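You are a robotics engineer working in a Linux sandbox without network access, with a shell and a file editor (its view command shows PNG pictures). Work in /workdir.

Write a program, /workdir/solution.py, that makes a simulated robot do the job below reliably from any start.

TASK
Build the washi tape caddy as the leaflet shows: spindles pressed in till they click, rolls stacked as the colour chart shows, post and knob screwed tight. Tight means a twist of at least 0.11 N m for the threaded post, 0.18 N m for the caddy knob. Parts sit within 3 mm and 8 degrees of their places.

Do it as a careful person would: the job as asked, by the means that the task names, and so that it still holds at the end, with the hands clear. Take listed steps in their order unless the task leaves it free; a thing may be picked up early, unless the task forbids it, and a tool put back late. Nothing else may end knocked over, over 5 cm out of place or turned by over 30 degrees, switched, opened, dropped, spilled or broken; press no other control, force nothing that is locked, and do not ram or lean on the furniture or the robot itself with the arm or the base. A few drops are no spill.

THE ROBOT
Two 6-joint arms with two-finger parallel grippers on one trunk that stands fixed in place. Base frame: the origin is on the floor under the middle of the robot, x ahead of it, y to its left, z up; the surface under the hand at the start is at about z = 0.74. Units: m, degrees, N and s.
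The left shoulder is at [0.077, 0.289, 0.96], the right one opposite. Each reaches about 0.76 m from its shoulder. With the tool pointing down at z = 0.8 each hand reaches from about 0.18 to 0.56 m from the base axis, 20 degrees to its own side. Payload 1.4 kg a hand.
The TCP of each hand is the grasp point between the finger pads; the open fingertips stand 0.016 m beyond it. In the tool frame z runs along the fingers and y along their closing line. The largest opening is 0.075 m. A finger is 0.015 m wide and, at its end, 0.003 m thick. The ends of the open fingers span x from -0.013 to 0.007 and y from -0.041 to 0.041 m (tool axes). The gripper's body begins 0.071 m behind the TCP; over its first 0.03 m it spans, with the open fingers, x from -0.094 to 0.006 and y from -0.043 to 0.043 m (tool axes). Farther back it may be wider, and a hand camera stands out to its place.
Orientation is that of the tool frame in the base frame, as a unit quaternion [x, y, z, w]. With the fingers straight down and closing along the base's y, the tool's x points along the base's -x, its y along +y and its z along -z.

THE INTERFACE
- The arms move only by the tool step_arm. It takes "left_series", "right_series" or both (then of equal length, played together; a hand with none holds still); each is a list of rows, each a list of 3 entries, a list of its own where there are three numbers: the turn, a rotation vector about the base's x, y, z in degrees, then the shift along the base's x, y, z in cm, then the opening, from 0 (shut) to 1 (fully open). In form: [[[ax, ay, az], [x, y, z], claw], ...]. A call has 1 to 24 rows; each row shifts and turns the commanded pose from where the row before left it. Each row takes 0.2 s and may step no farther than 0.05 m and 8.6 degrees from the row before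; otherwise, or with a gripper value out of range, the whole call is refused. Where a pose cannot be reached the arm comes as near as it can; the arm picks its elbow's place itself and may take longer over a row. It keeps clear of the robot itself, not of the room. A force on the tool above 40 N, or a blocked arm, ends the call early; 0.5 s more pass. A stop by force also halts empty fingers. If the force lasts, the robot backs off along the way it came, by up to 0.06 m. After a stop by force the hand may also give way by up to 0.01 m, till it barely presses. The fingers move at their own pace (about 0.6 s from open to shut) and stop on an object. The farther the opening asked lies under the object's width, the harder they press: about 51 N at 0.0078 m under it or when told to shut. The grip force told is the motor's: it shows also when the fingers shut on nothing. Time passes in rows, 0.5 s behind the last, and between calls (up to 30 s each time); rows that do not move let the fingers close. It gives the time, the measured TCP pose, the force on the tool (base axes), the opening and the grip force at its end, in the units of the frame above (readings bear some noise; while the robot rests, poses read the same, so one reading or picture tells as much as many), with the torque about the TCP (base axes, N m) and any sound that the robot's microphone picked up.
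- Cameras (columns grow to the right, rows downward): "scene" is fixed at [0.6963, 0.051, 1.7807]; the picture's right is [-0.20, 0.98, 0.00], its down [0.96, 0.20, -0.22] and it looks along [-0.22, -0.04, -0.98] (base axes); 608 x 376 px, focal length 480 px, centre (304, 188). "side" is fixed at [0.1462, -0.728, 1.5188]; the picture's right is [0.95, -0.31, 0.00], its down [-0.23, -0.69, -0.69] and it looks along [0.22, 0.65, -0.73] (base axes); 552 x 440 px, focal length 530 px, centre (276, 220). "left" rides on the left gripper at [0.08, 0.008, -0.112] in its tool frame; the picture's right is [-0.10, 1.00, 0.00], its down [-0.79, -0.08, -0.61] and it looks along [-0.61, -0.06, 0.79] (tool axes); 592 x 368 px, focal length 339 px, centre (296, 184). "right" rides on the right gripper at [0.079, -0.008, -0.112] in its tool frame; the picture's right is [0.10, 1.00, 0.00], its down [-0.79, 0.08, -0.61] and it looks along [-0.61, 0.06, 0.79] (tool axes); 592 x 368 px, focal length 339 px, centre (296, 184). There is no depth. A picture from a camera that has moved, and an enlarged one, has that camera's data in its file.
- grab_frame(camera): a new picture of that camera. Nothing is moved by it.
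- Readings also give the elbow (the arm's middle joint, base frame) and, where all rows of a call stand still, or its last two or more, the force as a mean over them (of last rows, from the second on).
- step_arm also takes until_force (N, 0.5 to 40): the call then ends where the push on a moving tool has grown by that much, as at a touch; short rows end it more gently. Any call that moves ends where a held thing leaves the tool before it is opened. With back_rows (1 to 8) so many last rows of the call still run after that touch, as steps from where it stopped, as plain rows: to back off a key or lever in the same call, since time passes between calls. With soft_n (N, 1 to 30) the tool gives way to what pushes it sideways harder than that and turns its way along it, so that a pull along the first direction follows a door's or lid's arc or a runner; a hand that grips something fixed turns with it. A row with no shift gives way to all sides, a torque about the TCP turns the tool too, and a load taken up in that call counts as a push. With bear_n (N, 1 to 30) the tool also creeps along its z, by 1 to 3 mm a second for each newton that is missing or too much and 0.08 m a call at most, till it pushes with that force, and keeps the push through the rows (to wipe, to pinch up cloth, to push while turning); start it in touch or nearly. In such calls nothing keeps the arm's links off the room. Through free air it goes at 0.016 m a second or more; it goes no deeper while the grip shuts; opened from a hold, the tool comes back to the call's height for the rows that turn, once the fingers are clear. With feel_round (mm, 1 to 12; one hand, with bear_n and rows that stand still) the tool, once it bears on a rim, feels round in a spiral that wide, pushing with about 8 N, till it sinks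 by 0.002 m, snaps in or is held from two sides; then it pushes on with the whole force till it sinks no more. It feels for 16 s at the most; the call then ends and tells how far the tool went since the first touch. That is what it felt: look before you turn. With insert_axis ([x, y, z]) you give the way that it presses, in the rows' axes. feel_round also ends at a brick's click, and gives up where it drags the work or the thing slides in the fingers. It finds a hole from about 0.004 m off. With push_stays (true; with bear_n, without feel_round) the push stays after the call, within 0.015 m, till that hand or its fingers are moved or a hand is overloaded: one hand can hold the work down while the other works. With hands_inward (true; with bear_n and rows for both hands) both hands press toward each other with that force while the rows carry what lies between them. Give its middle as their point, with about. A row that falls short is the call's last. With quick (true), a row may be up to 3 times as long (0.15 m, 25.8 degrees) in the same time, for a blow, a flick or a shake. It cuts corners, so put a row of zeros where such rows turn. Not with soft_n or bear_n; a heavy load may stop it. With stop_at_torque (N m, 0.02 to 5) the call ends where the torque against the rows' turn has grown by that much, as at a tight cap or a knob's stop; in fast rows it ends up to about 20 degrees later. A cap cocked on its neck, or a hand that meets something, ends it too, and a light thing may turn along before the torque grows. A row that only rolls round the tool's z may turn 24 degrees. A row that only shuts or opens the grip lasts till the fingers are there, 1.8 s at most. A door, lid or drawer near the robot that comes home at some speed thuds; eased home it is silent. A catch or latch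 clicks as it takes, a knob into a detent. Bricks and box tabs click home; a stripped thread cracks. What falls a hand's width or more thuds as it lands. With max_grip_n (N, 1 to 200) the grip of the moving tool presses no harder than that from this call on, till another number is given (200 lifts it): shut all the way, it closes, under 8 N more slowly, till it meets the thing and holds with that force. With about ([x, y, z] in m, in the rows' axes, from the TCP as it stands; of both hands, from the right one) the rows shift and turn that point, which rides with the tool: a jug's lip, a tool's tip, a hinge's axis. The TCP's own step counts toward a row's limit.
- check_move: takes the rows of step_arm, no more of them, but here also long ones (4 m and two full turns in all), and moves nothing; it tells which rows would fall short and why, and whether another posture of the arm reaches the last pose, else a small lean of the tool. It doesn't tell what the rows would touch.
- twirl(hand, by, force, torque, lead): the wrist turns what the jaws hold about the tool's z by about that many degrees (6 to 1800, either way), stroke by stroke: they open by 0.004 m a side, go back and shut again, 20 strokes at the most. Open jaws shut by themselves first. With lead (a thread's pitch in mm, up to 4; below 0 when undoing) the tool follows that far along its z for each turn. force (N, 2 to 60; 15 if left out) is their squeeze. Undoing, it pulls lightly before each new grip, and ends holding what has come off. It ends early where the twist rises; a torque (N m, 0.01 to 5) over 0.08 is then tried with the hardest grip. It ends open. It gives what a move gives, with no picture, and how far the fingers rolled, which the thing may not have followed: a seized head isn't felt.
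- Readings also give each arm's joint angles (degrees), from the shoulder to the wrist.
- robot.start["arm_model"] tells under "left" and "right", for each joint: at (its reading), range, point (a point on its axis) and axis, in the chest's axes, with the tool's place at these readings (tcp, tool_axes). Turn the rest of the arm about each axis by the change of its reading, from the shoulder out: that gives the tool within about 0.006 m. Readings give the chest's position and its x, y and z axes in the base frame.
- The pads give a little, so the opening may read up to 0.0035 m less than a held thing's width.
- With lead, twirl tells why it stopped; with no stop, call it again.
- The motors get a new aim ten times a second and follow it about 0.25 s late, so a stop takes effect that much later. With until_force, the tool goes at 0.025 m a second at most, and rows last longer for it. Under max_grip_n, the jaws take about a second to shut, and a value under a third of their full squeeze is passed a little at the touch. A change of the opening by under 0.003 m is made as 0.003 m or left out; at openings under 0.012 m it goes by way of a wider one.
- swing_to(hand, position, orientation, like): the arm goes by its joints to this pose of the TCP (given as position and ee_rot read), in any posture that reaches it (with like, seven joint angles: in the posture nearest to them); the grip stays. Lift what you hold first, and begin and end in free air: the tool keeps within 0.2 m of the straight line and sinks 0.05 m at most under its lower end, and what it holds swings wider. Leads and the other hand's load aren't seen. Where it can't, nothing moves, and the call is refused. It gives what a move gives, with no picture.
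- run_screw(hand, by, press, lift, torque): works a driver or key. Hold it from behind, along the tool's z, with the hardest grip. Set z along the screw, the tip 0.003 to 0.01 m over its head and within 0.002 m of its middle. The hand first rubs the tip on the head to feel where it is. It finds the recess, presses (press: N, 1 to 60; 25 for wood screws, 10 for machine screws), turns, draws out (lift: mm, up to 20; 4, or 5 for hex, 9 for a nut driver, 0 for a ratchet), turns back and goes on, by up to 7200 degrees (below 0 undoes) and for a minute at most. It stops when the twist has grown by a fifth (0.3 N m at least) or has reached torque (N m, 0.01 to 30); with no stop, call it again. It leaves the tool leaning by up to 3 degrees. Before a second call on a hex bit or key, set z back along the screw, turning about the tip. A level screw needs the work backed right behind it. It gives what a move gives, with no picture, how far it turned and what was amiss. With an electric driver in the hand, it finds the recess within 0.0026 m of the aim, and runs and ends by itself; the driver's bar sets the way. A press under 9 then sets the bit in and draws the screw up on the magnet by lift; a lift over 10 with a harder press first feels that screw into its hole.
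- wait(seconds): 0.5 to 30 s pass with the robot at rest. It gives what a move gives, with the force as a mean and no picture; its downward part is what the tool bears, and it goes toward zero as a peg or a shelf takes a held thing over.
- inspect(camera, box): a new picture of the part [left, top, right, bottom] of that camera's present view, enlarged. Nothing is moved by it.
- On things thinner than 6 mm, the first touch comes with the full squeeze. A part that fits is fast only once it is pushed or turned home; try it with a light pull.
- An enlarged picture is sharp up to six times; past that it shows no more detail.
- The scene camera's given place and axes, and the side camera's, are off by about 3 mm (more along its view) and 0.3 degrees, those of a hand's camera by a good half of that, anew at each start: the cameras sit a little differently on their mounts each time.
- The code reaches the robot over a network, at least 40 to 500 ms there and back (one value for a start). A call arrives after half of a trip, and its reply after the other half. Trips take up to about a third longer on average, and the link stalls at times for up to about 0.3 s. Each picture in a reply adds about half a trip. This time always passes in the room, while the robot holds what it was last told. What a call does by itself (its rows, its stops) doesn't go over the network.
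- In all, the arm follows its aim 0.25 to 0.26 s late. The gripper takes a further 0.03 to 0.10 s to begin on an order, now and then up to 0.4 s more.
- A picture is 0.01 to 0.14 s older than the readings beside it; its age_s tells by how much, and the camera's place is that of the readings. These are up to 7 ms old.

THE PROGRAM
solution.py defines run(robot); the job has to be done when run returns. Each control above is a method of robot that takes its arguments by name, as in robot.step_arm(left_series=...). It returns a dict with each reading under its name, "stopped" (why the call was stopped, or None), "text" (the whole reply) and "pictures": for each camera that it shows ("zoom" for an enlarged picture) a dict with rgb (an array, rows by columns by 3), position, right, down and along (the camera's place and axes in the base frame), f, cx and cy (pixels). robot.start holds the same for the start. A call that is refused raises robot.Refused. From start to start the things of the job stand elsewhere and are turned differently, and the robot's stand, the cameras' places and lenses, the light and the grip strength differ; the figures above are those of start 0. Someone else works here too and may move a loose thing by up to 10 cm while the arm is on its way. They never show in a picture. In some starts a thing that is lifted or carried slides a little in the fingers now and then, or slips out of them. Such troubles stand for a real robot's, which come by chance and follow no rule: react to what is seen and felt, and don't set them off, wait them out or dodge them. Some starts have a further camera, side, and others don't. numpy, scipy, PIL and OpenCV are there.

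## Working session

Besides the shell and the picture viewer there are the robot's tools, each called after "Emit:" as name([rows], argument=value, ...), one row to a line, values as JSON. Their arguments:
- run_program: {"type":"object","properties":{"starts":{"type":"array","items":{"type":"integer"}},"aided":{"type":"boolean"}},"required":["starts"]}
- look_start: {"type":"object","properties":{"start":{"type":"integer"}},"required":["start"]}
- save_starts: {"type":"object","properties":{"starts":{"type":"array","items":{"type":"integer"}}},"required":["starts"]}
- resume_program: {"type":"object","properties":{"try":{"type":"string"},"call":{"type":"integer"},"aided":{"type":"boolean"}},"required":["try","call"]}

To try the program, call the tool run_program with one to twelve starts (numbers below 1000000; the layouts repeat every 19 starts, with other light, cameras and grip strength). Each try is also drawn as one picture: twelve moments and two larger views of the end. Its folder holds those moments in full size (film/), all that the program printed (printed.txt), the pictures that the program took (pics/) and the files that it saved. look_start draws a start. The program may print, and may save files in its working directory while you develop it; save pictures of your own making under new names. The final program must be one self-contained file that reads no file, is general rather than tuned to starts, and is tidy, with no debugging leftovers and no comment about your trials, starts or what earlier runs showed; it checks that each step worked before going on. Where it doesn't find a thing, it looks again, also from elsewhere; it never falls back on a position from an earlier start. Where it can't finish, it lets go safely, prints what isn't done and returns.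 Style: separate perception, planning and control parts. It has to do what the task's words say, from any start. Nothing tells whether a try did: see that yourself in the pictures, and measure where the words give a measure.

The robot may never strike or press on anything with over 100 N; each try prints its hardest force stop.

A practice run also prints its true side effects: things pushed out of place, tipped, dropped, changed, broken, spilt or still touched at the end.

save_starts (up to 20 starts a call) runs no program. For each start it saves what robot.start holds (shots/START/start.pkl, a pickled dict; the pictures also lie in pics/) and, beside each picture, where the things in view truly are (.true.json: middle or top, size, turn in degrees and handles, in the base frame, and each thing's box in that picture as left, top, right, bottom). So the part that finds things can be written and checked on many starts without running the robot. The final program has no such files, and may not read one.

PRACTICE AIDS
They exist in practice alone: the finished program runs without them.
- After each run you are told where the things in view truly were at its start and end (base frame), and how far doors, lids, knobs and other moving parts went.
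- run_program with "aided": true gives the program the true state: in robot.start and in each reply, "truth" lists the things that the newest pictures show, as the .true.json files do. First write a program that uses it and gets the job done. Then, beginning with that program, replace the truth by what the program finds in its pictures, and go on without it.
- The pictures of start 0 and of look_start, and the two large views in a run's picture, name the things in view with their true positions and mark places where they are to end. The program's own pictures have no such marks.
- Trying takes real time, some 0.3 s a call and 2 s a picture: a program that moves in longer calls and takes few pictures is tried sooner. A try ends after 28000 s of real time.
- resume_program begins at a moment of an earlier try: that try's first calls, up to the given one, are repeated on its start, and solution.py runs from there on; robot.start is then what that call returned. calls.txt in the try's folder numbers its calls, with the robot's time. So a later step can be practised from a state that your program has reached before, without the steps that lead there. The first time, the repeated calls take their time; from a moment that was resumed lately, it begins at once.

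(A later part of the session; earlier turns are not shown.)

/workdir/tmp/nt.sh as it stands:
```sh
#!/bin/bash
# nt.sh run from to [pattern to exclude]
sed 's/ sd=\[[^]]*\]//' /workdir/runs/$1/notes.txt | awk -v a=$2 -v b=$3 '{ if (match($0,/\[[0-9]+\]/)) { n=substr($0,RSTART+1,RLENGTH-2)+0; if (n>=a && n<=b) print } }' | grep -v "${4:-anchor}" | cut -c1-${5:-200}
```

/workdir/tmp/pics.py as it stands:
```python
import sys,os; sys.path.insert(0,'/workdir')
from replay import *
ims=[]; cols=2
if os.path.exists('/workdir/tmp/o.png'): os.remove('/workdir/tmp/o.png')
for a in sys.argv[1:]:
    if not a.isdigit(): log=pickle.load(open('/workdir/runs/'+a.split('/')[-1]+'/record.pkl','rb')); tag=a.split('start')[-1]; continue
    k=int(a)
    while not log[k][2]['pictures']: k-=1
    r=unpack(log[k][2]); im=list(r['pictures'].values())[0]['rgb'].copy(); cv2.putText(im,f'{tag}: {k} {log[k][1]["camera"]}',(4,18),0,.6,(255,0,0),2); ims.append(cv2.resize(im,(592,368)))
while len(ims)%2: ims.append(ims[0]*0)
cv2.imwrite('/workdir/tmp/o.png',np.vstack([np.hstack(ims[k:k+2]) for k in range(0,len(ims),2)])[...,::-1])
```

View /workdir/runs/016_start32/film.png

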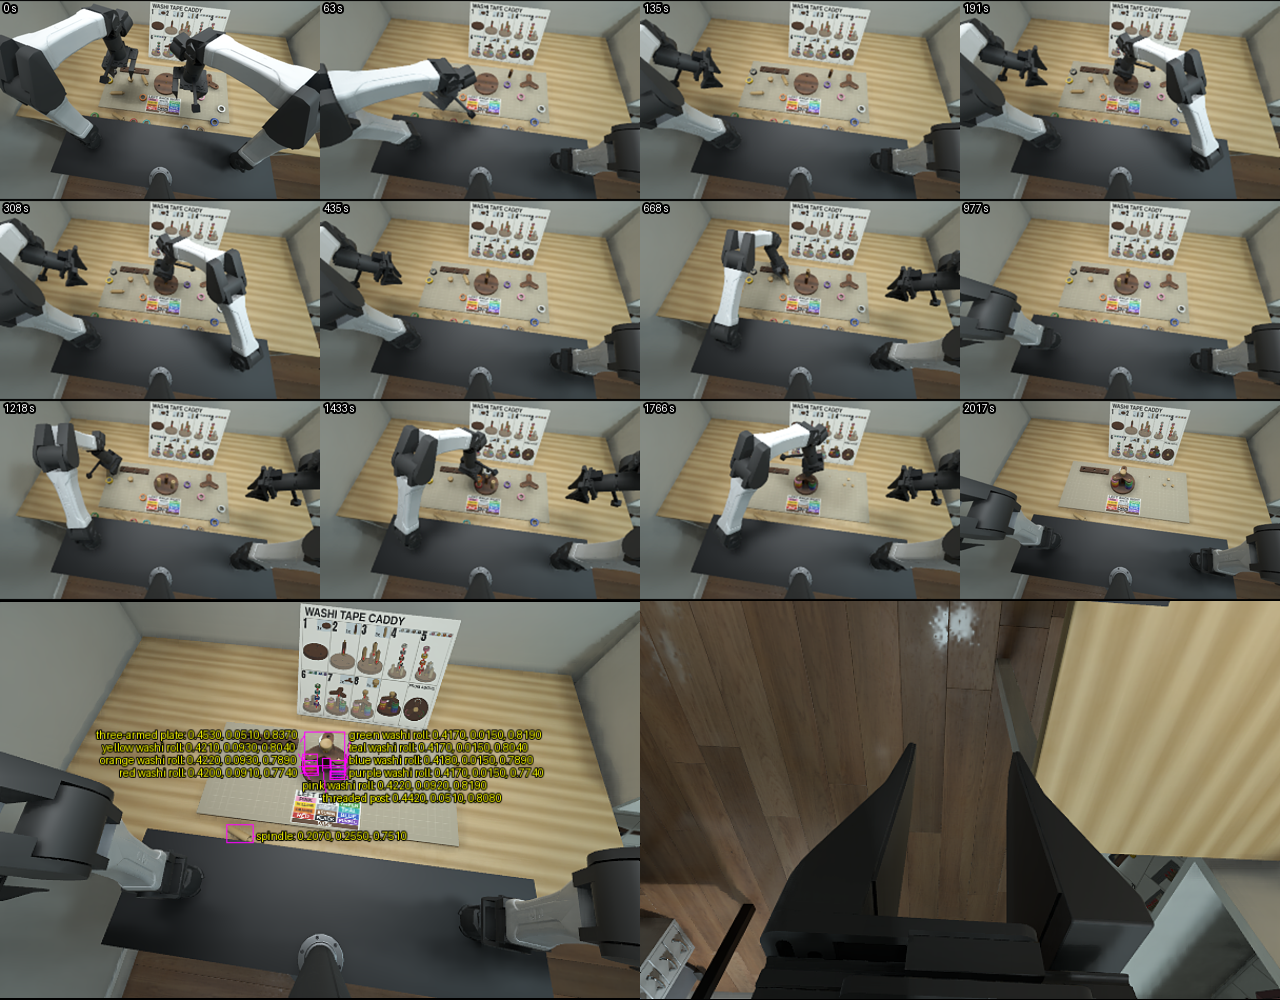

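```bash
cd /workdir && tmp/nt.sh 016_start32 149 505 "anchor\|follow" 170
```

```text
[149]   seated sup=0.63/370 d=[ 0.    0.11  0.    0.07  0.02 -4.75] [-0.01  0.02  0.  ]
[149] CKPT 1 cpu 47.08
[149] STEP back spindle 362.6
   [150] None ['head pan, tilt: [7.7, 65.9]']
   [151] None ['head pan, tilt: [7.7, 65.9]']
[152] pick spindle left 1.814 sup=0.60/187 d=[-0.07 -0.01 -0.01  6.98  4.16 -0.96]
   [153] None ['head pan, tilt: [7.7, 65.9]']
[154] pick spindle left 2.099 sup=0.61/183 d=[-0.08 -0.01  0.28  0.26  0.42  0.27]
   [155] None ['head pan, tilt: [7.7, 65.9]']
   [156] None ['head pan, tilt: [7.7, 65.9]']
   [157] None ['head pan, tilt: [7.7, 65.9]']
   [158] None ['head pan, tilt: [7.7, 65.9]']
[158] shut 0.0218 39.7 [-0.02  0.06  0.09 -0.12  0.5  -0.32]
   [159] None ['head pan, tilt: [7.7, 65.9]']
[160] place 0.2066 lean 55
   [161] None ['head pan, tilt: [7.7, 65.9]']
[163]   held sup=0.46/233 d=[-1.05  0.83  1.08  0.25  0.77  1.18] near 4.775 5.039 8.716
[163] align [  0.3   -1.21   0.01  -1.6   -1.98 -15.95]
   [164] None ['head pan, tilt: [7.7, 65.9]']
[166]   held sup=0.49/245 d=[-1.86  0.29  0.53  0.56  1.42 -0.67] near 5.337 4.79 8.817
   [167] None ['head pan, tilt: [7.7, 65.9]']
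[169]   held sup=0.56/219 d=[-2.09  0.21  0.05  0.44  1.78  0.08] near 6.056 6.794 7.751
[169] peck 0 before [ 2.05 -0.32 -1.77  0.69 -1.84 -0.68] after [-2.28  0.58  0.45 -0.73 -0.24 -6.1 ] aside [0. 0.] [1.3, -0.3, -0.1]
   [170] None ['head pan, tilt: [7.7, 65.9]']
[170] press 10 [ 0.4   0.18  0.07  0.56  2.8  -2.08] [3.2, 1.8, 14.2] [0.02, -0.1, -0.03]
   [171] None ['head pan, tilt: [7.7, 65.9]']
[171] press 15 [ 0.62 -0.03  0.26  0.1   3.29 -2.98] [1.4, 0.9, 17.7] [-0.04, -0.12, -0.04]
   [172] None ['head pan, tilt: [7.7, 65.9]']
[172] press 20 [ 0.92  0.    0.23 -0.3   4.11 -4.79] [-2.6, 0.8, 23.5] [-0.15, -0.2, -0.05]
   [173] None ['head pan, tilt: [7.7, 65.9]']
[173] press 25 [ 1.48  0.59  0.46 -1.5   4.52 -7.15] [0.7, 0.5, 28.4] [-0.42, -0.11, -0.06]
   [174] None ['head pan, tilt: [7.7, 65.9]']
[174] press 30 [  3.5    0.49   0.81  -2.26   9.08 -13.56] [-2.0, 0.5, 29.6] [-0.58, -0.05, -0.05]
   [175] None ['head pan, tilt: [7.7, 65.9]']
[175] eased [ 0.11  0.28  0.03  0.24  0.86 -0.58] [-6.1, 2.4, -0.3]
[177]   held sup=0.61/203 d=[-2.65  0.79  0.61 -1.31 -4.73  1.58] near 6.574 5.977 13.27
   [178] None ['head pan, tilt: [7.7, 65.9]']
   [179] None ['head pan, tilt: [7.7, 65.9]']
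[181]   seated sup=0.70/280 d=[-0.    0.05  0.01 -0.56  0.02 -3.26] [-0.59  0.02  1.74]
[181] MISHAP the back spindle is not seen to be home
[181] STEP back spindle 410.4
   [182] None ['head pan, tilt: [7.7, 65.9]']
   [183] None ['head pan, tilt: [7.7, 65.9]']
   [184] None ['head pan, tilt: [7.7, 65.9]']
   [185] None ['head pan, tilt: [7.7, 65.9]']
   [186] None ['head pan, tilt: [7.7, 65.9]']
   [188] None ['head pan, tilt: [7.7, 65.9]']
   [189] None ['head pan, tilt: [7.7, 65.9]']
   [190] None ['head pan, tilt: [7.7, 65.9]']
   [191] None ['head pan, tilt: [7.7, 65.9]']
[193]   seated sup=0.39/309 d=[-0.02  0.02  0.1  -0.62 -0.07 -2.21] [-0.63 -0.08  2.79]
   [194] None ['head pan, tilt: [7.7, 65.9]']
   [195] None ['head pan, tilt: [7.7, 65.9]']
   [196] None ['head pan, tilt: [7.7, 65.9]']
   [197] None ['head pan, tilt: [7.7, 65.9]']
   [207] None ['head pan, tilt: [7.7, 65.9]']
   [208] None ['head pan, tilt: [7.7, 65.9]']
   [209] None ['head pan, tilt: [7.7, 65.9]']
   [210] None ['head pan, tilt: [7.7, 65.9]']
[212]   seated sup=0.44/279 d=[-0.04  0.01  0.16 -0.74 -0.22 -7.08] [-0.74 -0.24 -2.08]
   [213] None ['head pan, tilt: [7.7, 65.9]']
[214] pick spindle left 0.248 sup=0.63/144 d=[ 0.47  0.48 -0.    1.04 -0.69  5.06]
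   [215] None ['head pan, tilt: [7.7, 65.9]']
   [216] None ['head pan, tilt: [7.7, 65.9]']
   [217] None ['head pan, tilt: [7.7, 65.9]']
[217] shut 0.0218 39.5 [-0.12 -0.18 -0.03  0.3  -0.22 -0.27]
   [218] None ['head pan, tilt: [7.7, 65.9]']
[218] press 10 [ 0.29  0.41  0.13 -0.48  0.29 -3.51] [-4.1, 2.9, 7.5] [-0.04, -0.08, 0.01]
   [219] None ['head pan, tilt: [7.7, 65.9]']
[219] press 15 [ 0.29  0.41  0.13 -0.76  0.99 -4.62] [-0.1, -1.5, 14.6] [-0.08, -0.15, 0.02]
   [220] None ['head pan, tilt: [7.7, 65.9]']
[220] press 20 [ 0.44  0.49  0.04 -1.75  0.65 -5.76] [-2.7, 2.6, 17.7] [-0.15, -0.28, 0.0]
   [221] None ['head pan, tilt: [7.7, 65.9]']
[221] press 25 [ 0.48  0.6  -0.08 -2.63  0.94 -6.8 ] [-1.3, 0.4, 22.0] [-0.14, -0.2, -0.02]
   [222] None ['head pan, tilt: [7.7, 65.9]']
[222] press 30 [ 0.8   1.13  0.06 -3.58  2.95 -9.18] [0.2, -0.5, 26.5] [-0.2, -0.34, 0.0]
   [223] None ['head pan, tilt: [7.7, 65.9]']
[223] eased [ 0.15  0.2   0.01 -0.41  0.2  -1.34] [-2.1, 1.9, -1.3]
[225]   held sup=0.68/155 d=[ 0.19 -0.68  0.06 -0.8  -0.01  0.66] near 6.612 6.472 0.1757
   [226] None ['head pan, tilt: [7.7, 65.9]']
   [227] None ['head pan, tilt: [7.7, 65.9]']
[229]   seated sup=0.70/248 d=[ 0.13  0.01  0.06 -1.12 -0.63 -2.73] [-1.13 -0.56  2.27]
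[229] MISHAP the back spindle is not seen to be home
[229] STEP back spindle 515.6
   [230] None ['head pan, tilt: [7.7, 65.9]']
   [231] None ['head pan, tilt: [7.7, 65.9]']
   [232] None ['head pan, tilt: [7.7, 65.9]']
   [233] None ['head pan, tilt: [7.7, 65.9]']
   [234] None ['head pan, tilt: [7.7, 65.9]']
   [236] None ['head pan, tilt: [7.8, 65.9]']
   [237] None ['head pan, tilt: [7.7, 65.9]']
   [238] None ['head pan, tilt: [7.7, 65.9]']
   [239] None ['head pan, tilt: [7.7, 65.9]']
[241]   seated sup=0.41/307 d=[-0.05  0.01  0.07 -1.1   0.01 -2.85] [-1.11 -0.02  2.15]
   [242] None ['head pan, tilt: [7.7, 65.9]']
[243] pick spindle right 0.3442 sup=0.71/154 d=[-0.37  0.62 -0.    0.02 -3.22  1.58]
   [244] None ['head pan, tilt: [7.7, 65.9]']
   [245] None ['head pan, tilt: [7.7, 65.9]']
   [246] None ['head pan, tilt: [7.7, 65.9]']
[246] shut 0.0218 40.1 [-0.11  0.02 -0.19  0.61 -0.18 -1.05]
   [247] None ['head pan, tilt: [7.7, 65.9]']
[247] press 10 [-0.32  0.31  0.17 -1.36 -0.1  -0.9 ] [-0.1, 0.7, 14.0] [-0.08, 0.09, 0.05]
   [248] None ['head pan, tilt: [7.7, 65.9]']
[248] press 15 [-0.3   0.18  0.18 -1.54 -0.41 -2.29] [-3.2, -2.6, 17.9] [-0.03, 0.13, -0.01]
   [249] None ['head pan, tilt: [7.7, 65.9]']
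[249] press 20 [-0.56  0.39  0.13 -3.02 -0.81 -4.12] [0.6, -1.0, 21.4] [0.05, 0.08, 0.04]
   [250] None ['head pan, tilt: [7.7, 65.9]']
[250] press 25 [-0.9   0.93  0.2  -4.06 -3.03 -6.9 ] [0.3, 0.1, 26.1] [0.13, -0.12, 0.03]
   [251] None ['head pan, tilt: [7.7, 65.9]']
[251] press 30 [ -1.06   1.25   0.19  -4.81  -4.45 -10.64] [1.5, 1.3, 26.1] [0.02, -0.15, -0.03]
   [252] None ['head pan, tilt: [7.7, 65.9]']
[252] eased [-0.1  -0.24  0.07  0.89  0.71  1.59] [2.6, 2.6, 2.3]
[254]   held sup=0.65/155 d=[-0.19  0.13 -0.03 -1.03 -0.34 -0.83] wide 5.426 6.17 1.674
   [255] None ['head pan, tilt: [7.7, 65.9]']
   [256] None ['head pan, tilt: [7.7, 65.9]']
[258]   seated sup=0.60/270 d=[ 0.03  0.02 -0.08 -0.27 -1.16 -3.71] [-0.28 -1.14  1.29]
[258] MISHAP the back spindle is not seen to be home
[258] STEP back spindle 570.2
   [259] None ['head pan, tilt: [7.7, 65.9]']
   [260] None ['head pan, tilt: [7.7, 65.9]']
   [261] None ['head pan, tilt: [7.7, 65.9]']
   [262] None ['head pan, tilt: [7.7, 65.9]']
   [263] None ['head pan, tilt: [7.7, 65.9]']
   [265] None ['head pan, tilt: [7.7, 65.9]']
   [266] None ['head pan, tilt: [7.7, 65.9]']
   [267] None ['head pan, tilt: [7.7, 65.9]']
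   [268] None ['head pan, tilt: [7.7, 65.9]']
[270]   seated sup=0.48/314 d=[ 0.01 -0.01  0.1  -0.37 -0.41 -2.28] [-0.36 -0.4   2.72]
   [271] None ['head pan, tilt: [7.7, 65.9]']
[272] pick spindle left 0.8729 sup=0.62/88 d=[-0.17  0.16  0.    2.76 -0.48  1.05]
   [273] None ['head pan, tilt: [7.7, 65.9]']
   [274] None ['head pan, tilt: [7.7, 65.9]']
   [275] None ['head pan, tilt: [7.7, 65.9]']
[275] shut 0.0218 40 [-0.24  0.03  0.09  0.42  0.28  0.34]
   [276] None ['head pan, tilt: [7.7, 65.9]']
[276] press 10 [ 0.2   0.47 -0.19 -0.94  0.39 -0.  ] [-1.1, -0.3, 13.7] [0.06, 0.09, 0.03]
   [277] None ['head pan, tilt: [7.7, 65.9]']
[277] press 15 [ 0.27  0.46 -0.41 -1.73  0.49 -1.31] [-4.7, 2.7, 18.7] [0.05, -0.12, 0.06]
   [278] None ['head pan, tilt: [7.7, 65.9]']
[278] press 20 [ 0.75  0.93 -0.38 -3.18  1.57 -3.26] [-4.6, 1.3, 23.0] [-0.06, -0.2, 0.01]
   [279] None ['head pan, tilt: [7.7, 65.9]']
[279] press 25 [ 0.84  1.28 -0.6  -5.4   3.69 -8.25] [-2.8, 1.6, 24.8] [-0.03, -0.46, 0.1]
   [280] None ['head pan, tilt: [7.7, 65.9]']
[280] press 30 [  0.88   1.39  -0.71  -6.37   4.3  -10.48] [-1.0, -0.4, 28.3] [0.11, -0.31, 0.09]
   [281] None ['head pan, tilt: [7.7, 65.9]']
[281] eased [ 0.14 -0.11 -0.07  1.08 -0.8   2.44] [-4.6, 3.1, 1.9]
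[283]   held sup=0.78/96 d=[-0.07  1.05  0.03 -0.12 -0.1  -2.22] wide 5.747 6.169 2.715
   [284] None ['head pan, tilt: [7.7, 65.9]']
   [285] None ['head pan, tilt: [7.7, 65.9]']
[287]   seated sup=0.56/225 d=[ 0.02 -0.03 -0.01  0.2  -0.42 -3.69] [ 0.22 -0.41  1.31]
[287] MISHAP the back spindle is not seen to be home
[287] STEP back spindle 626
   [288] None ['head pan, tilt: [7.7, 65.9]']
   [289] None ['head pan, tilt: [7.7, 65.9]']
   [290] None ['head pan, tilt: [7.7, 65.9]']
   [291] None ['head pan, tilt: [7.7, 65.9]']
   [292] None ['head pan, tilt: [7.7, 65.9]']
   [294] None ['head pan, tilt: [7.7, 65.9]']
   [295] None ['head pan, tilt: [7.7, 65.9]']
   [296] None ['head pan, tilt: [7.7, 65.9]']
   [297] None ['head pan, tilt: [7.7, 65.9]']
[299]   seated sup=0.52/279 d=[ 0.01 -0.02  0.14 -0.02 -0.49 -7.14] [-0.01 -0.49 -2.14]
[299] CKPT 2 cpu 84.16
[299] STEP left spindle 657.6
   [300] None ['head pan, tilt: [7.7, 65.9]']
[301] pick spindle left 4.613 sup=0.85/162 d=[ 0.17 -0.26  0.63 -2.7   1.   -0.22]
   [302] None ['head pan, tilt: [7.7, 65.9]']
   [303] None ['head pan, tilt: [7.7, 65.9]']
   [304] None ['head pan, tilt: [7.7, 65.9]']
   [305] None ['head pan, tilt: [7.7, 65.9]']
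   [306] None ['head pan, tilt: [7.7, 65.9]']
[306] shut 0.0218 39.6 [-0.42  0.18 -0.04 -0.59 -0.37  0.74]
   [307] None ['head pan, tilt: [7.7, 65.9]']
[308] place 0.7104 lean 70
   [309] None ['head pan, tilt: [7.7, 65.9]']
[311]   held sup=0.81/293 d=[ 1.32  0.34  0.02  0.94 -1.43 -0.65] wide 10.86 11.35 0.6744
[311] align [ -1.28  -1.08  -0.91   2.13  -3.95 -13.17]
   [312] None ['head pan, tilt: [7.7, 65.9]']
[314]   held sup=0.85/294 d=[-0.36 -0.08  0.01 -0.34  1.07 -0.36] wide 11.57 12.01 0.7082
   [315] None ['head pan, tilt: [7.7, 65.9]']
[317]   held sup=0.82/253 d=[-0.02 -0.08  0.05 -0.1   0.35 -0.08] wide 10.71 10.71 0.2505
[317] peck 0 before [-0.05  0.41  0.15 -2.85  0.89  0.09] after [ 1.01 -0.23  0.36 -0.69  0.24 -4.93] aside [0. 0.] [-0.2, 0.7, 2.0]
   [318] None ['head pan, tilt: [7.7, 65.9]']
[318] press 10 [ 0.3   0.23  0.99  0.16  1.34 -1.  ] [-0.3, -1.1, 7.0] [-0.01, -0.03, 0.09]
   [319] None ['head pan, tilt: [7.7, 65.9]']
[319] press 15 [ 0.21  0.37  1.07 -0.57  1.87 -2.9 ] [-2.5, 2.2, 16.5] [0.06, -0.05, 0.03]
   [320] None ['head pan, tilt: [7.7, 65.9]', 'heard: snap']
[320] press 20 [ 0.62  0.91  1.05 -1.1   2.6  -5.23] [-3.8, 1.0, 19.6] [-0.02, -0.06, 0.11]
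   [321] None ['head pan, tilt: [7.7, 65.9]']
[321] eased [-0.18  0.02  0.06  0.33  0.71  0.55] [-1.5, -0.2, -2.2]
   [322] None ['head pan, tilt: [7.7, 65.9]']
   [323] None ['head pan, tilt: [7.7, 65.9]']
[325]   seated sup=0.63/269 d=[-0.   -0.12 -0.03 -0.24  0.37 -5.24] [-0.18  0.37 -0.24]
[325] CKPT 3 cpu 89.82
[325] STEP right spindle 697
   [326] None ['head pan, tilt: [7.7, 65.9]']
   [327] None ['head pan, tilt: [7.7, 65.9]']
[328] pick spindle left 5.249 sup=0.50/182 d=[-0.12  0.05 -0.07 -0.56  0.87 -6.27]
   [329] None ['head pan, tilt: [7.7, 65.9]']
   [330] None ['head pan, tilt: [7.7, 65.9]']
   [331] None ['head pan, tilt: [7.7, 65.9]']
   [332] None ['head pan, tilt: [7.7, 65.9]']
   [333] stopped in row 1 (left hand): the force on the tool passed its limit at 40 N (the readings are from after the stop); the commanded pose is now the measured one [
[333] MISHAP the left arm was stopped: stopped in row 1 (left hand): the force on the tool passed its limit at 40 N (the readings are from after the stop); the commanded 
[333] STEP right spindle 729.2
   [334] None ['head pan, tilt: [7.7, 65.9]', 'stops so far: 1, the hardest at 40 N']
   [335] None ['head pan, tilt: [7.7, 65.9]', 'stops so far: 1, the hardest at 40 N']
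   [336] None ['head pan, tilt: [7.7, 65.9]', 'stops so far: 1, the hardest at 40 N']
   [337] None ['head pan, tilt: [7.7, 65.9]', 'stops so far: 1, the hardest at 40 N']
   [338] None ['head pan, tilt: [7.7, 65.9]', 'stops so far: 1, the hardest at 40 N']
   [349] None ['head pan, tilt: [7.7, 65.9]', 'stops so far: 1, the hardest at 40 N']
   [350] None ['head pan, tilt: [7.7, 65.9]', 'stops so far: 1, the hardest at 40 N']
   [351] None ['head pan, tilt: [7.7, 65.9]', 'stops so far: 1, the hardest at 40 N']
   [352] None ['head pan, tilt: [7.7, 65.9]', 'stops so far: 1, the hardest at 40 N']
[354]   seated sup=0.12/336 d=[ 0.01 -0.02  0.01  0.11  0.04  4.11] [0.12 0.05 9.11]
   [355] None ['head pan, tilt: [7.8, 65.9]', 'stops so far: 1, the hardest at 40 N']
   [356] None ['head pan, tilt: [7.7, 65.9]', 'stops so far: 1, the hardest at 40 N']
   [357] None ['head pan, tilt: [7.7, 65.9]', 'stops so far: 1, the hardest at 40 N']
   [358] None ['head pan, tilt: [7.8, 65.9]', 'stops so far: 1, the hardest at 40 N']
   [359] None ['head pan, tilt: [7.7, 65.9]', 'stops so far: 1, the hardest at 40 N']
   [361] None ['head pan, tilt: [7.7, 65.9]', 'stops so far: 1, the hardest at 40 N']
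   [363] None ['head pan, tilt: [7.7, 65.9]', 'stops so far: 1, the hardest at 40 N']
   [365] None ['head pan, tilt: [7.7, 65.9]', 'stops so far: 1, the hardest at 40 N']
   [367] None ['head pan, tilt: [7.7, 65.9]', 'stops so far: 1, the hardest at 40 N']
   [368] None ['head pan, tilt: [7.7, 65.9]', 'stops so far: 1, the hardest at 40 N']
   [369] None ['head pan, tilt: [7.7, 65.9]', 'stops so far: 1, the hardest at 40 N']
   [371] None ['head pan, tilt: [7.7, 65.9]', 'stops so far: 1, the hardest at 40 N']
   [372] None ['head pan, tilt: [7.7, 65.9]', 'stops so far: 1, the hardest at 40 N']
   [373] None ['head pan, tilt: [7.7, 65.9]', 'stops so far: 1, the hardest at 40 N']
[374] pick spindle left 5.001 sup=0.87/55 d=[ 2.15 -4.17  0.77  3.55  5.38  2.29]
   [375] None ['head pan, tilt: [7.7, 65.9]', 'stops so far: 1, the hardest at 40 N']
   [376] None ['head pan, tilt: [7.7, 65.9]', 'stops so far: 1, the hardest at 40 N']
   [377] None ['head pan, tilt: [7.7, 65.9]', 'stops so far: 1, the hardest at 40 N']
   [378] None ['head pan, tilt: [7.7, 65.9]', 'stops so far: 1, the hardest at 40 N']
   [379] None ['head pan, tilt: [7.7, 65.9]', 'stops so far: 1, the hardest at 40 N']
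[379] shut 0 14 [-0.03 -0.21 -0.13  0.04  0.04  0.26]
[379] MISHAP the fingers did not close on the spindle
[379] STEP right spindle 874.5
   [380] None ['head pan, tilt: [7.7, 65.9]', 'stops so far: 1, the hardest at 40 N']
   [381] None ['head pan, tilt: [7.7, 65.9]', 'stops so far: 1, the hardest at 40 N']
   [382] None ['head pan, tilt: [7.7, 65.9]', 'stops so far: 1, the hardest at 40 N']
   [383] None ['head pan, tilt: [7.7, 65.9]', 'stops so far: 1, the hardest at 40 N']
   [384] None ['head pan, tilt: [7.7, 65.9]', 'stops so far: 1, the hardest at 40 N']
   [385] None ['head pan, tilt: [7.7, 65.9]', 'stops so far: 1, the hardest at 40 N']
   [396] None ['head pan, tilt: [7.7, 65.9]', 'stops so far: 1, the hardest at 40 N']
   [397] None ['head pan, tilt: [7.7, 65.9]', 'stops so far: 1, the hardest at 40 N']
   [398] None ['head pan, tilt: [7.7, 65.9]', 'stops so far: 1, the hardest at 40 N']
   [399] None ['head pan, tilt: [7.7, 65.9]', 'stops so far: 1, the hardest at 40 N']
[401]   seated sup=0.13/336 d=[ 0.   -0.03  0.    0.06  0.04  4.12] [0.08 0.04 9.12]
   [402] None ['head pan, tilt: [7.8, 65.9]', 'stops so far: 1, the hardest at 40 N']
   [403] None ['head pan, tilt: [7.7, 65.9]', 'stops so far: 1, the hardest at 40 N']
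   [404] None ['head pan, tilt: [7.8, 65.9]', 'stops so far: 1, the hardest at 40 N']
   [405] None ['head pan, tilt: [7.7, 65.9]', 'stops so far: 1, the hardest at 40 N']
   [406] None ['head pan, tilt: [7.7, 65.9]', 'stops so far: 1, the hardest at 40 N']
   [408] None ['head pan, tilt: [7.7, 65.9]', 'stops so far: 1, the hardest at 40 N']
   [410] None ['head pan, tilt: [7.7, 65.9]', 'stops so far: 1, the hardest at 40 N']
   [412] None ['head pan, tilt: [7.7, 65.9]', 'stops so far: 1, the hardest at 40 N']
   [414] None ['head pan, tilt: [7.7, 65.9]', 'stops so far: 1, the hardest at 40 N']
   [415] None ['head pan, tilt: [7.7, 65.9]', 'stops so far: 1, the hardest at 40 N']
   [416] None ['head pan, tilt: [7.7, 65.9]', 'stops so far: 1, the hardest at 40 N']
   [418] None ['head pan, tilt: [7.7, 65.9]', 'stops so far: 1, the hardest at 40 N']
   [420] None ['head pan, tilt: [7.7, 65.9]', 'stops so far: 1, the hardest at 40 N']
   [422] None ['head pan, tilt: [7.7, 65.9]', 'stops so far: 1, the hardest at 40 N']
[423] MISHAP the right spindle is not found
[423] STEP right spindle 1004
   [424] None ['head pan, tilt: [7.7, 65.9]', 'stops so far: 1, the hardest at 40 N']
   [425] None ['head pan, tilt: [7.7, 65.9]', 'stops so far: 1, the hardest at 40 N']
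   [436] None ['head pan, tilt: [7.7, 65.9]', 'stops so far: 1, the hardest at 40 N']
   [437] None ['head pan, tilt: [7.7, 65.9]', 'stops so far: 1, the hardest at 40 N']
   [438] None ['head pan, tilt: [7.7, 65.9]', 'stops so far: 1, the hardest at 40 N']
   [439] None ['head pan, tilt: [7.7, 65.9]', 'stops so far: 1, the hardest at 40 N']
[441]   seated sup=0.14/336 d=[0.01 0.02 0.01 0.13 0.04 4.16] [0.11 0.04 9.16]
   [442] None ['head pan, tilt: [7.8, 65.9]', 'stops so far: 1, the hardest at 40 N']
   [443] None ['head pan, tilt: [7.7, 65.9]', 'stops so far: 1, the hardest at 40 N']
   [444] None ['head pan, tilt: [7.7, 65.9]', 'stops so far: 1, the hardest at 40 N']
   [445] None ['head pan, tilt: [7.7, 65.9]', 'stops so far: 1, the hardest at 40 N']
   [446] None ['head pan, tilt: [7.7, 65.9]', 'stops so far: 1, the hardest at 40 N']
   [448] None ['head pan, tilt: [7.7, 65.9]', 'stops so far: 1, the hardest at 40 N']
   [450] None ['head pan, tilt: [7.7, 65.9]', 'stops so far: 1, the hardest at 40 N']
   [452] None ['head pan, tilt: [7.7, 65.9]', 'stops so far: 1, the hardest at 40 N']
   [454] None ['head pan, tilt: [7.7, 65.9]', 'stops so far: 1, the hardest at 40 N']
   [455] None ['head pan, tilt: [7.7, 65.9]', 'stops so far: 1, the hardest at 40 N']
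   [456] None ['head pan, tilt: [7.7, 65.9]', 'stops so far: 1, the hardest at 40 N']
   [458] None ['head pan, tilt: [7.7, 65.9]', 'stops so far: 1, the hardest at 40 N']
   [459] None ['head pan, tilt: [7.7, 65.9]', 'stops so far: 1, the hardest at 40 N']
   [460] None ['head pan, tilt: [7.7, 65.9]', 'stops so far: 1, the hardest at 40 N']
[461] pick spindle right 3.86 sup=0.95/49 d=[  2.97  -5.1   12.42 -17.96   8.86   1.92]
   [462] None ['head pan, tilt: [7.7, 65.9]', 'stops so far: 1, the hardest at 40 N']
   [463] None ['head pan, tilt: [7.7, 65.9]', 'stops so far: 1, the hardest at 40 N']
[464] pick spindle left 5.005 sup=0.72/59 d=[ 0.94 -4.39 -1.97 -0.56 -3.21  8.48]
   [465] None ['head pan, tilt: [7.7, 65.9]', 'stops so far: 1, the hardest at 40 N']
   [466] None ['head pan, tilt: [7.7, 65.9]', 'stops so far: 1, the hardest at 40 N']
[467] pick spindle right 2.508 sup=0.96/49 d=[ 3.2  -4.81  0.58  0.36  1.09  0.92]
   [468] None ['head pan, tilt: [7.7, 65.9]', 'stops so far: 1, the hardest at 40 N']
   [469] None ['head pan, tilt: [7.7, 65.9]', 'stops so far: 1, the hardest at 40 N']
   [470] None ['head pan, tilt: [7.7, 65.9]', 'stops so far: 1, the hardest at 40 N']
[470] shut 0.0218 40.1 [-0.24 -0.07 -0.3   0.42 -2.35 -0.13]
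   [471] None ['head pan, tilt: [7.7, 65.9]', 'stops so far: 1, the hardest at 40 N']
[472] place 0.3928 lean 55
   [473] None ['head pan, tilt: [7.7, 65.9]', 'stops so far: 1, the hardest at 40 N']
[475]   held sup=0.63/270 d=[21.63  7.28  0.18  1.7  -4.27  2.41] wide 5.133 7.828 18.46
[475] place 0.154 lean 32.19
   [476] None ['head pan, tilt: [7.7, 65.9]', 'stops so far: 1, the hardest at 40 N']
[478]   held sup=0.76/266 d=[ 5.96  3.05 -0.04 -0.33  0.55 -0.05] wide 6.801 10.01 7.641
[478] place 0.1844 lean 25.49
   [479] None ['head pan, tilt: [7.7, 65.9]', 'stops so far: 1, the hardest at 40 N']
[481]   held sup=0.76/242 d=[-0.02 -0.06 -0.21 -0.01 -0.06 -0.03] near 9.515 8.374 0.5331
[481] align [ -0.28   0.03   0.68  -2.8    1.19 -13.83]
   [482] None ['head pan, tilt: [7.7, 65.9]', 'stops so far: 1, the hardest at 40 N']
[484]   held sup=0.80/234 d=[ 0.12 -0.29  0.04  0.1   0.03  0.09] near 9.998 8.624 0.5344
   [485] None ['head pan, tilt: [7.7, 65.9]', 'stops so far: 1, the hardest at 40 N']
[487]   held sup=0.80/224 d=[ 0.04 -0.07 -0.08  0.   -0.01 -0.16] near 9.7 7.316 3.596
[487] peck 0 before [-0.02  0.37  0.16 -0.1  -0.71 -1.86] after [ 0.12  0.15 -0.01  0.12  0.29 -0.82] aside [0. 0.] [-3.2, -3.4, 5.6]
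   [488] None ['head pan, tilt: [7.7, 65.9]', 'stops so far: 1, the hardest at 40 N']
[490]   held sup=0.80/237 d=[-0.09  0.09 -0.08 -0.08 -0.01  0.14] near 10.08 8.11 2.915
[490] peck 1 before [-0.12 -0.15  0.01 -0.12 -0.29  4.32] after [ 0.58  0.42 -0.04  0.13  1.43  0.26] aside [-0.  0.] [0.5, -0.7, 7.1]
   [491] None ['head pan, tilt: [7.7, 65.9]', 'stops so far: 1, the hardest at 40 N']
[493]   held sup=0.79/236 d=[-0.04 -0.19  0.13  0.08  0.01  0.05] near 9.875 8.805 0.4928
[493] peck 2 before [-0.58 -0.42  0.04 -0.13 -1.43  3.24] after [ 0.55  0.31  0.03  0.    0.67 -0.21] aside [ 0. -0.] [1.2, -0.9, 6.4]
   [494] None ['head pan, tilt: [7.7, 65.9]', 'stops so far: 1, the hardest at 40 N']
[496]   held sup=0.75/213 d=[0.04 0.04 0.12 0.27 0.05 0.26] near 8.721 7.884 3.299
[496] peck 3 before [-0.55 -0.31 -0.03 -0.   -0.67  3.71] after [-0.04 -0.03  0.01  0.2   0.14 -6.3 ] aside [0. 0.] [-3.4, -1.1, 0.7]
   [497] None ['head pan, tilt: [7.7, 65.9]', 'stops so far: 1, the hardest at 40 N']
[497] press 10 [-1.05 -0.19  0.19  0.75 -1.56 -1.47] [-1.9, -0.7, 12.3] [0.03, -0.03, -0.14]
   [498] None ['head pan, tilt: [7.7, 65.9]', 'heard: snap', 'stops so far: 1, the hardest at 40 N']
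[498] press 15 [-1.35 -0.42  0.13  0.57 -2.47 -3.34] [0.1, 0.7, 14.1] [0.27, 0.12, 0.0]
   [499] None ['head pan, tilt: [7.7, 65.9]', 'stops so far: 1, the hardest at 40 N']
[499] eased [-0.31  0.01  0.46  0.11 -0.04  0.17] [-2.6, -1.8, 0.5]
   [500] None ['head pan, tilt: [7.7, 65.9]', 'stops so far: 1, the hardest at 40 N']
   [501] None ['head pan, tilt: [7.7, 65.9]', 'stops so far: 1, the hardest at 40 N']
[503]   seated sup=0.80/290 d=[ 0.05 -0.05  0.07  0.26 -0.11 -4.38] [ 0.29 -0.09  0.62]
[503] CKPT 4 cpu 265.3
[503] STEP black roll 1205
   [504] None ['head pan, tilt: [7.7, 65.9]', 'stops so far: 1, the hardest at 40 N']
   [505] None ['head pan, tilt: [7.7, 65.9]', 'stops so far: 1, the hardest at 40 N']
```

```bash
cd /workdir && sed -i 's/| cut -c1/| grep -v "None \\[.head pan, tilt: [^h]*\\]$" | grep -v "None \\[.head pan.*stops so far[^h]*hardest[^h]*$" | cut -c1/' tmp/nt.sh && python tmp/pics.py 016_start32 152 154 163 162 169 168 181 180 && ls shots | head -30; sed -n 1,26p runs/016_start32/notes.txt | grep -v "head pan" | cut -c1-300
```

```text
0
1
10
11
12
13
14
15
16
17
18
2
3
4
5
6
7
8
9
[11] parts 18 {'back': ['black', 'brown', 'grey', 'white'], 'left': ['red', 'orange', 'yellow', 'pink'], 'right': ['purple', 'blue', 'teal', 'green']}
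[28] calibration 7 [-0.1   0.98 -0.39 -3.08  1.61 -0.58] 22
[45] calibration 7 [ 0.34  0.56 -0.04 -1.49 -1.21 -2.31] 22
[45] CKPT 0 cpu 34
```

View /workdir/tmp/o.png

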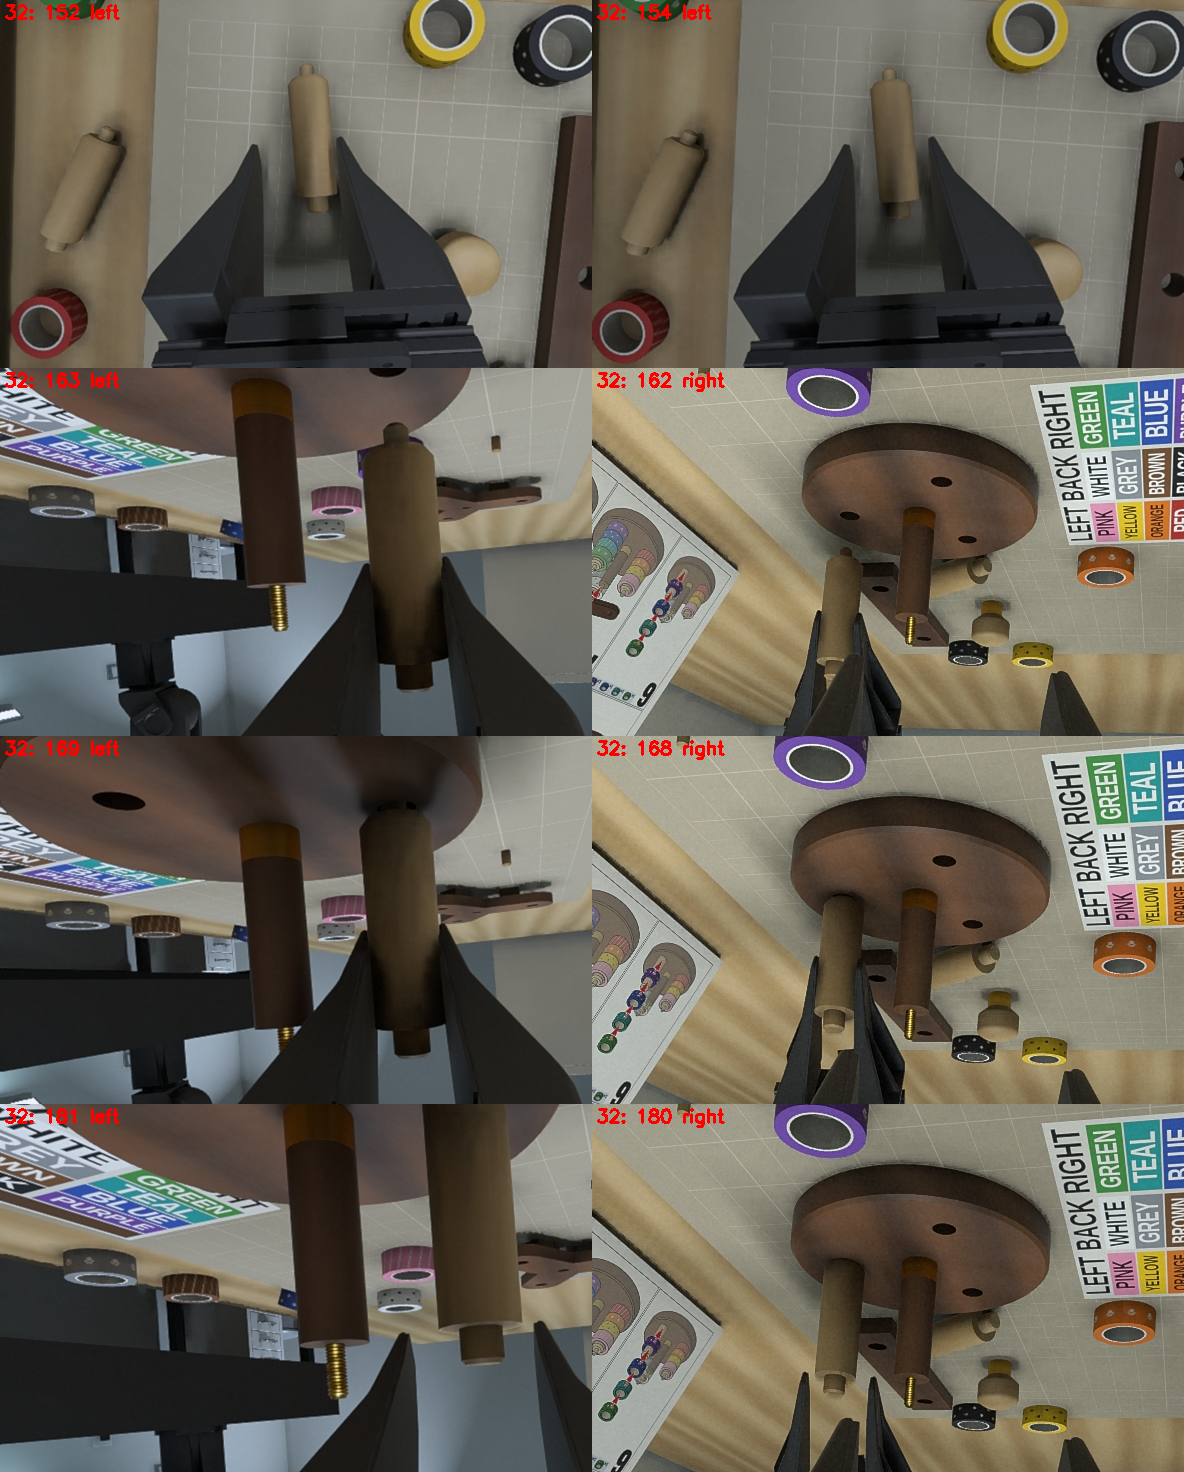

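```bash
cd /workdir && python tmp/pics.py 016_start32 328 374 461 467 475 474 503 502 735 746; cat shots/13/*scene*.true.json 2>/dev/null | head -5; ls shots/13 shots/13/pics
```

```text
shots/13:
pics
start.pkl

shots/13/pics:
000_left.json
000_left.png
000_left.true.json
000_right.json
000_right.png
000_right.true.json
000_scene.json
000_scene.png
000_scene.true.json
000_side.json
000_side.png
000_side.true.json
```

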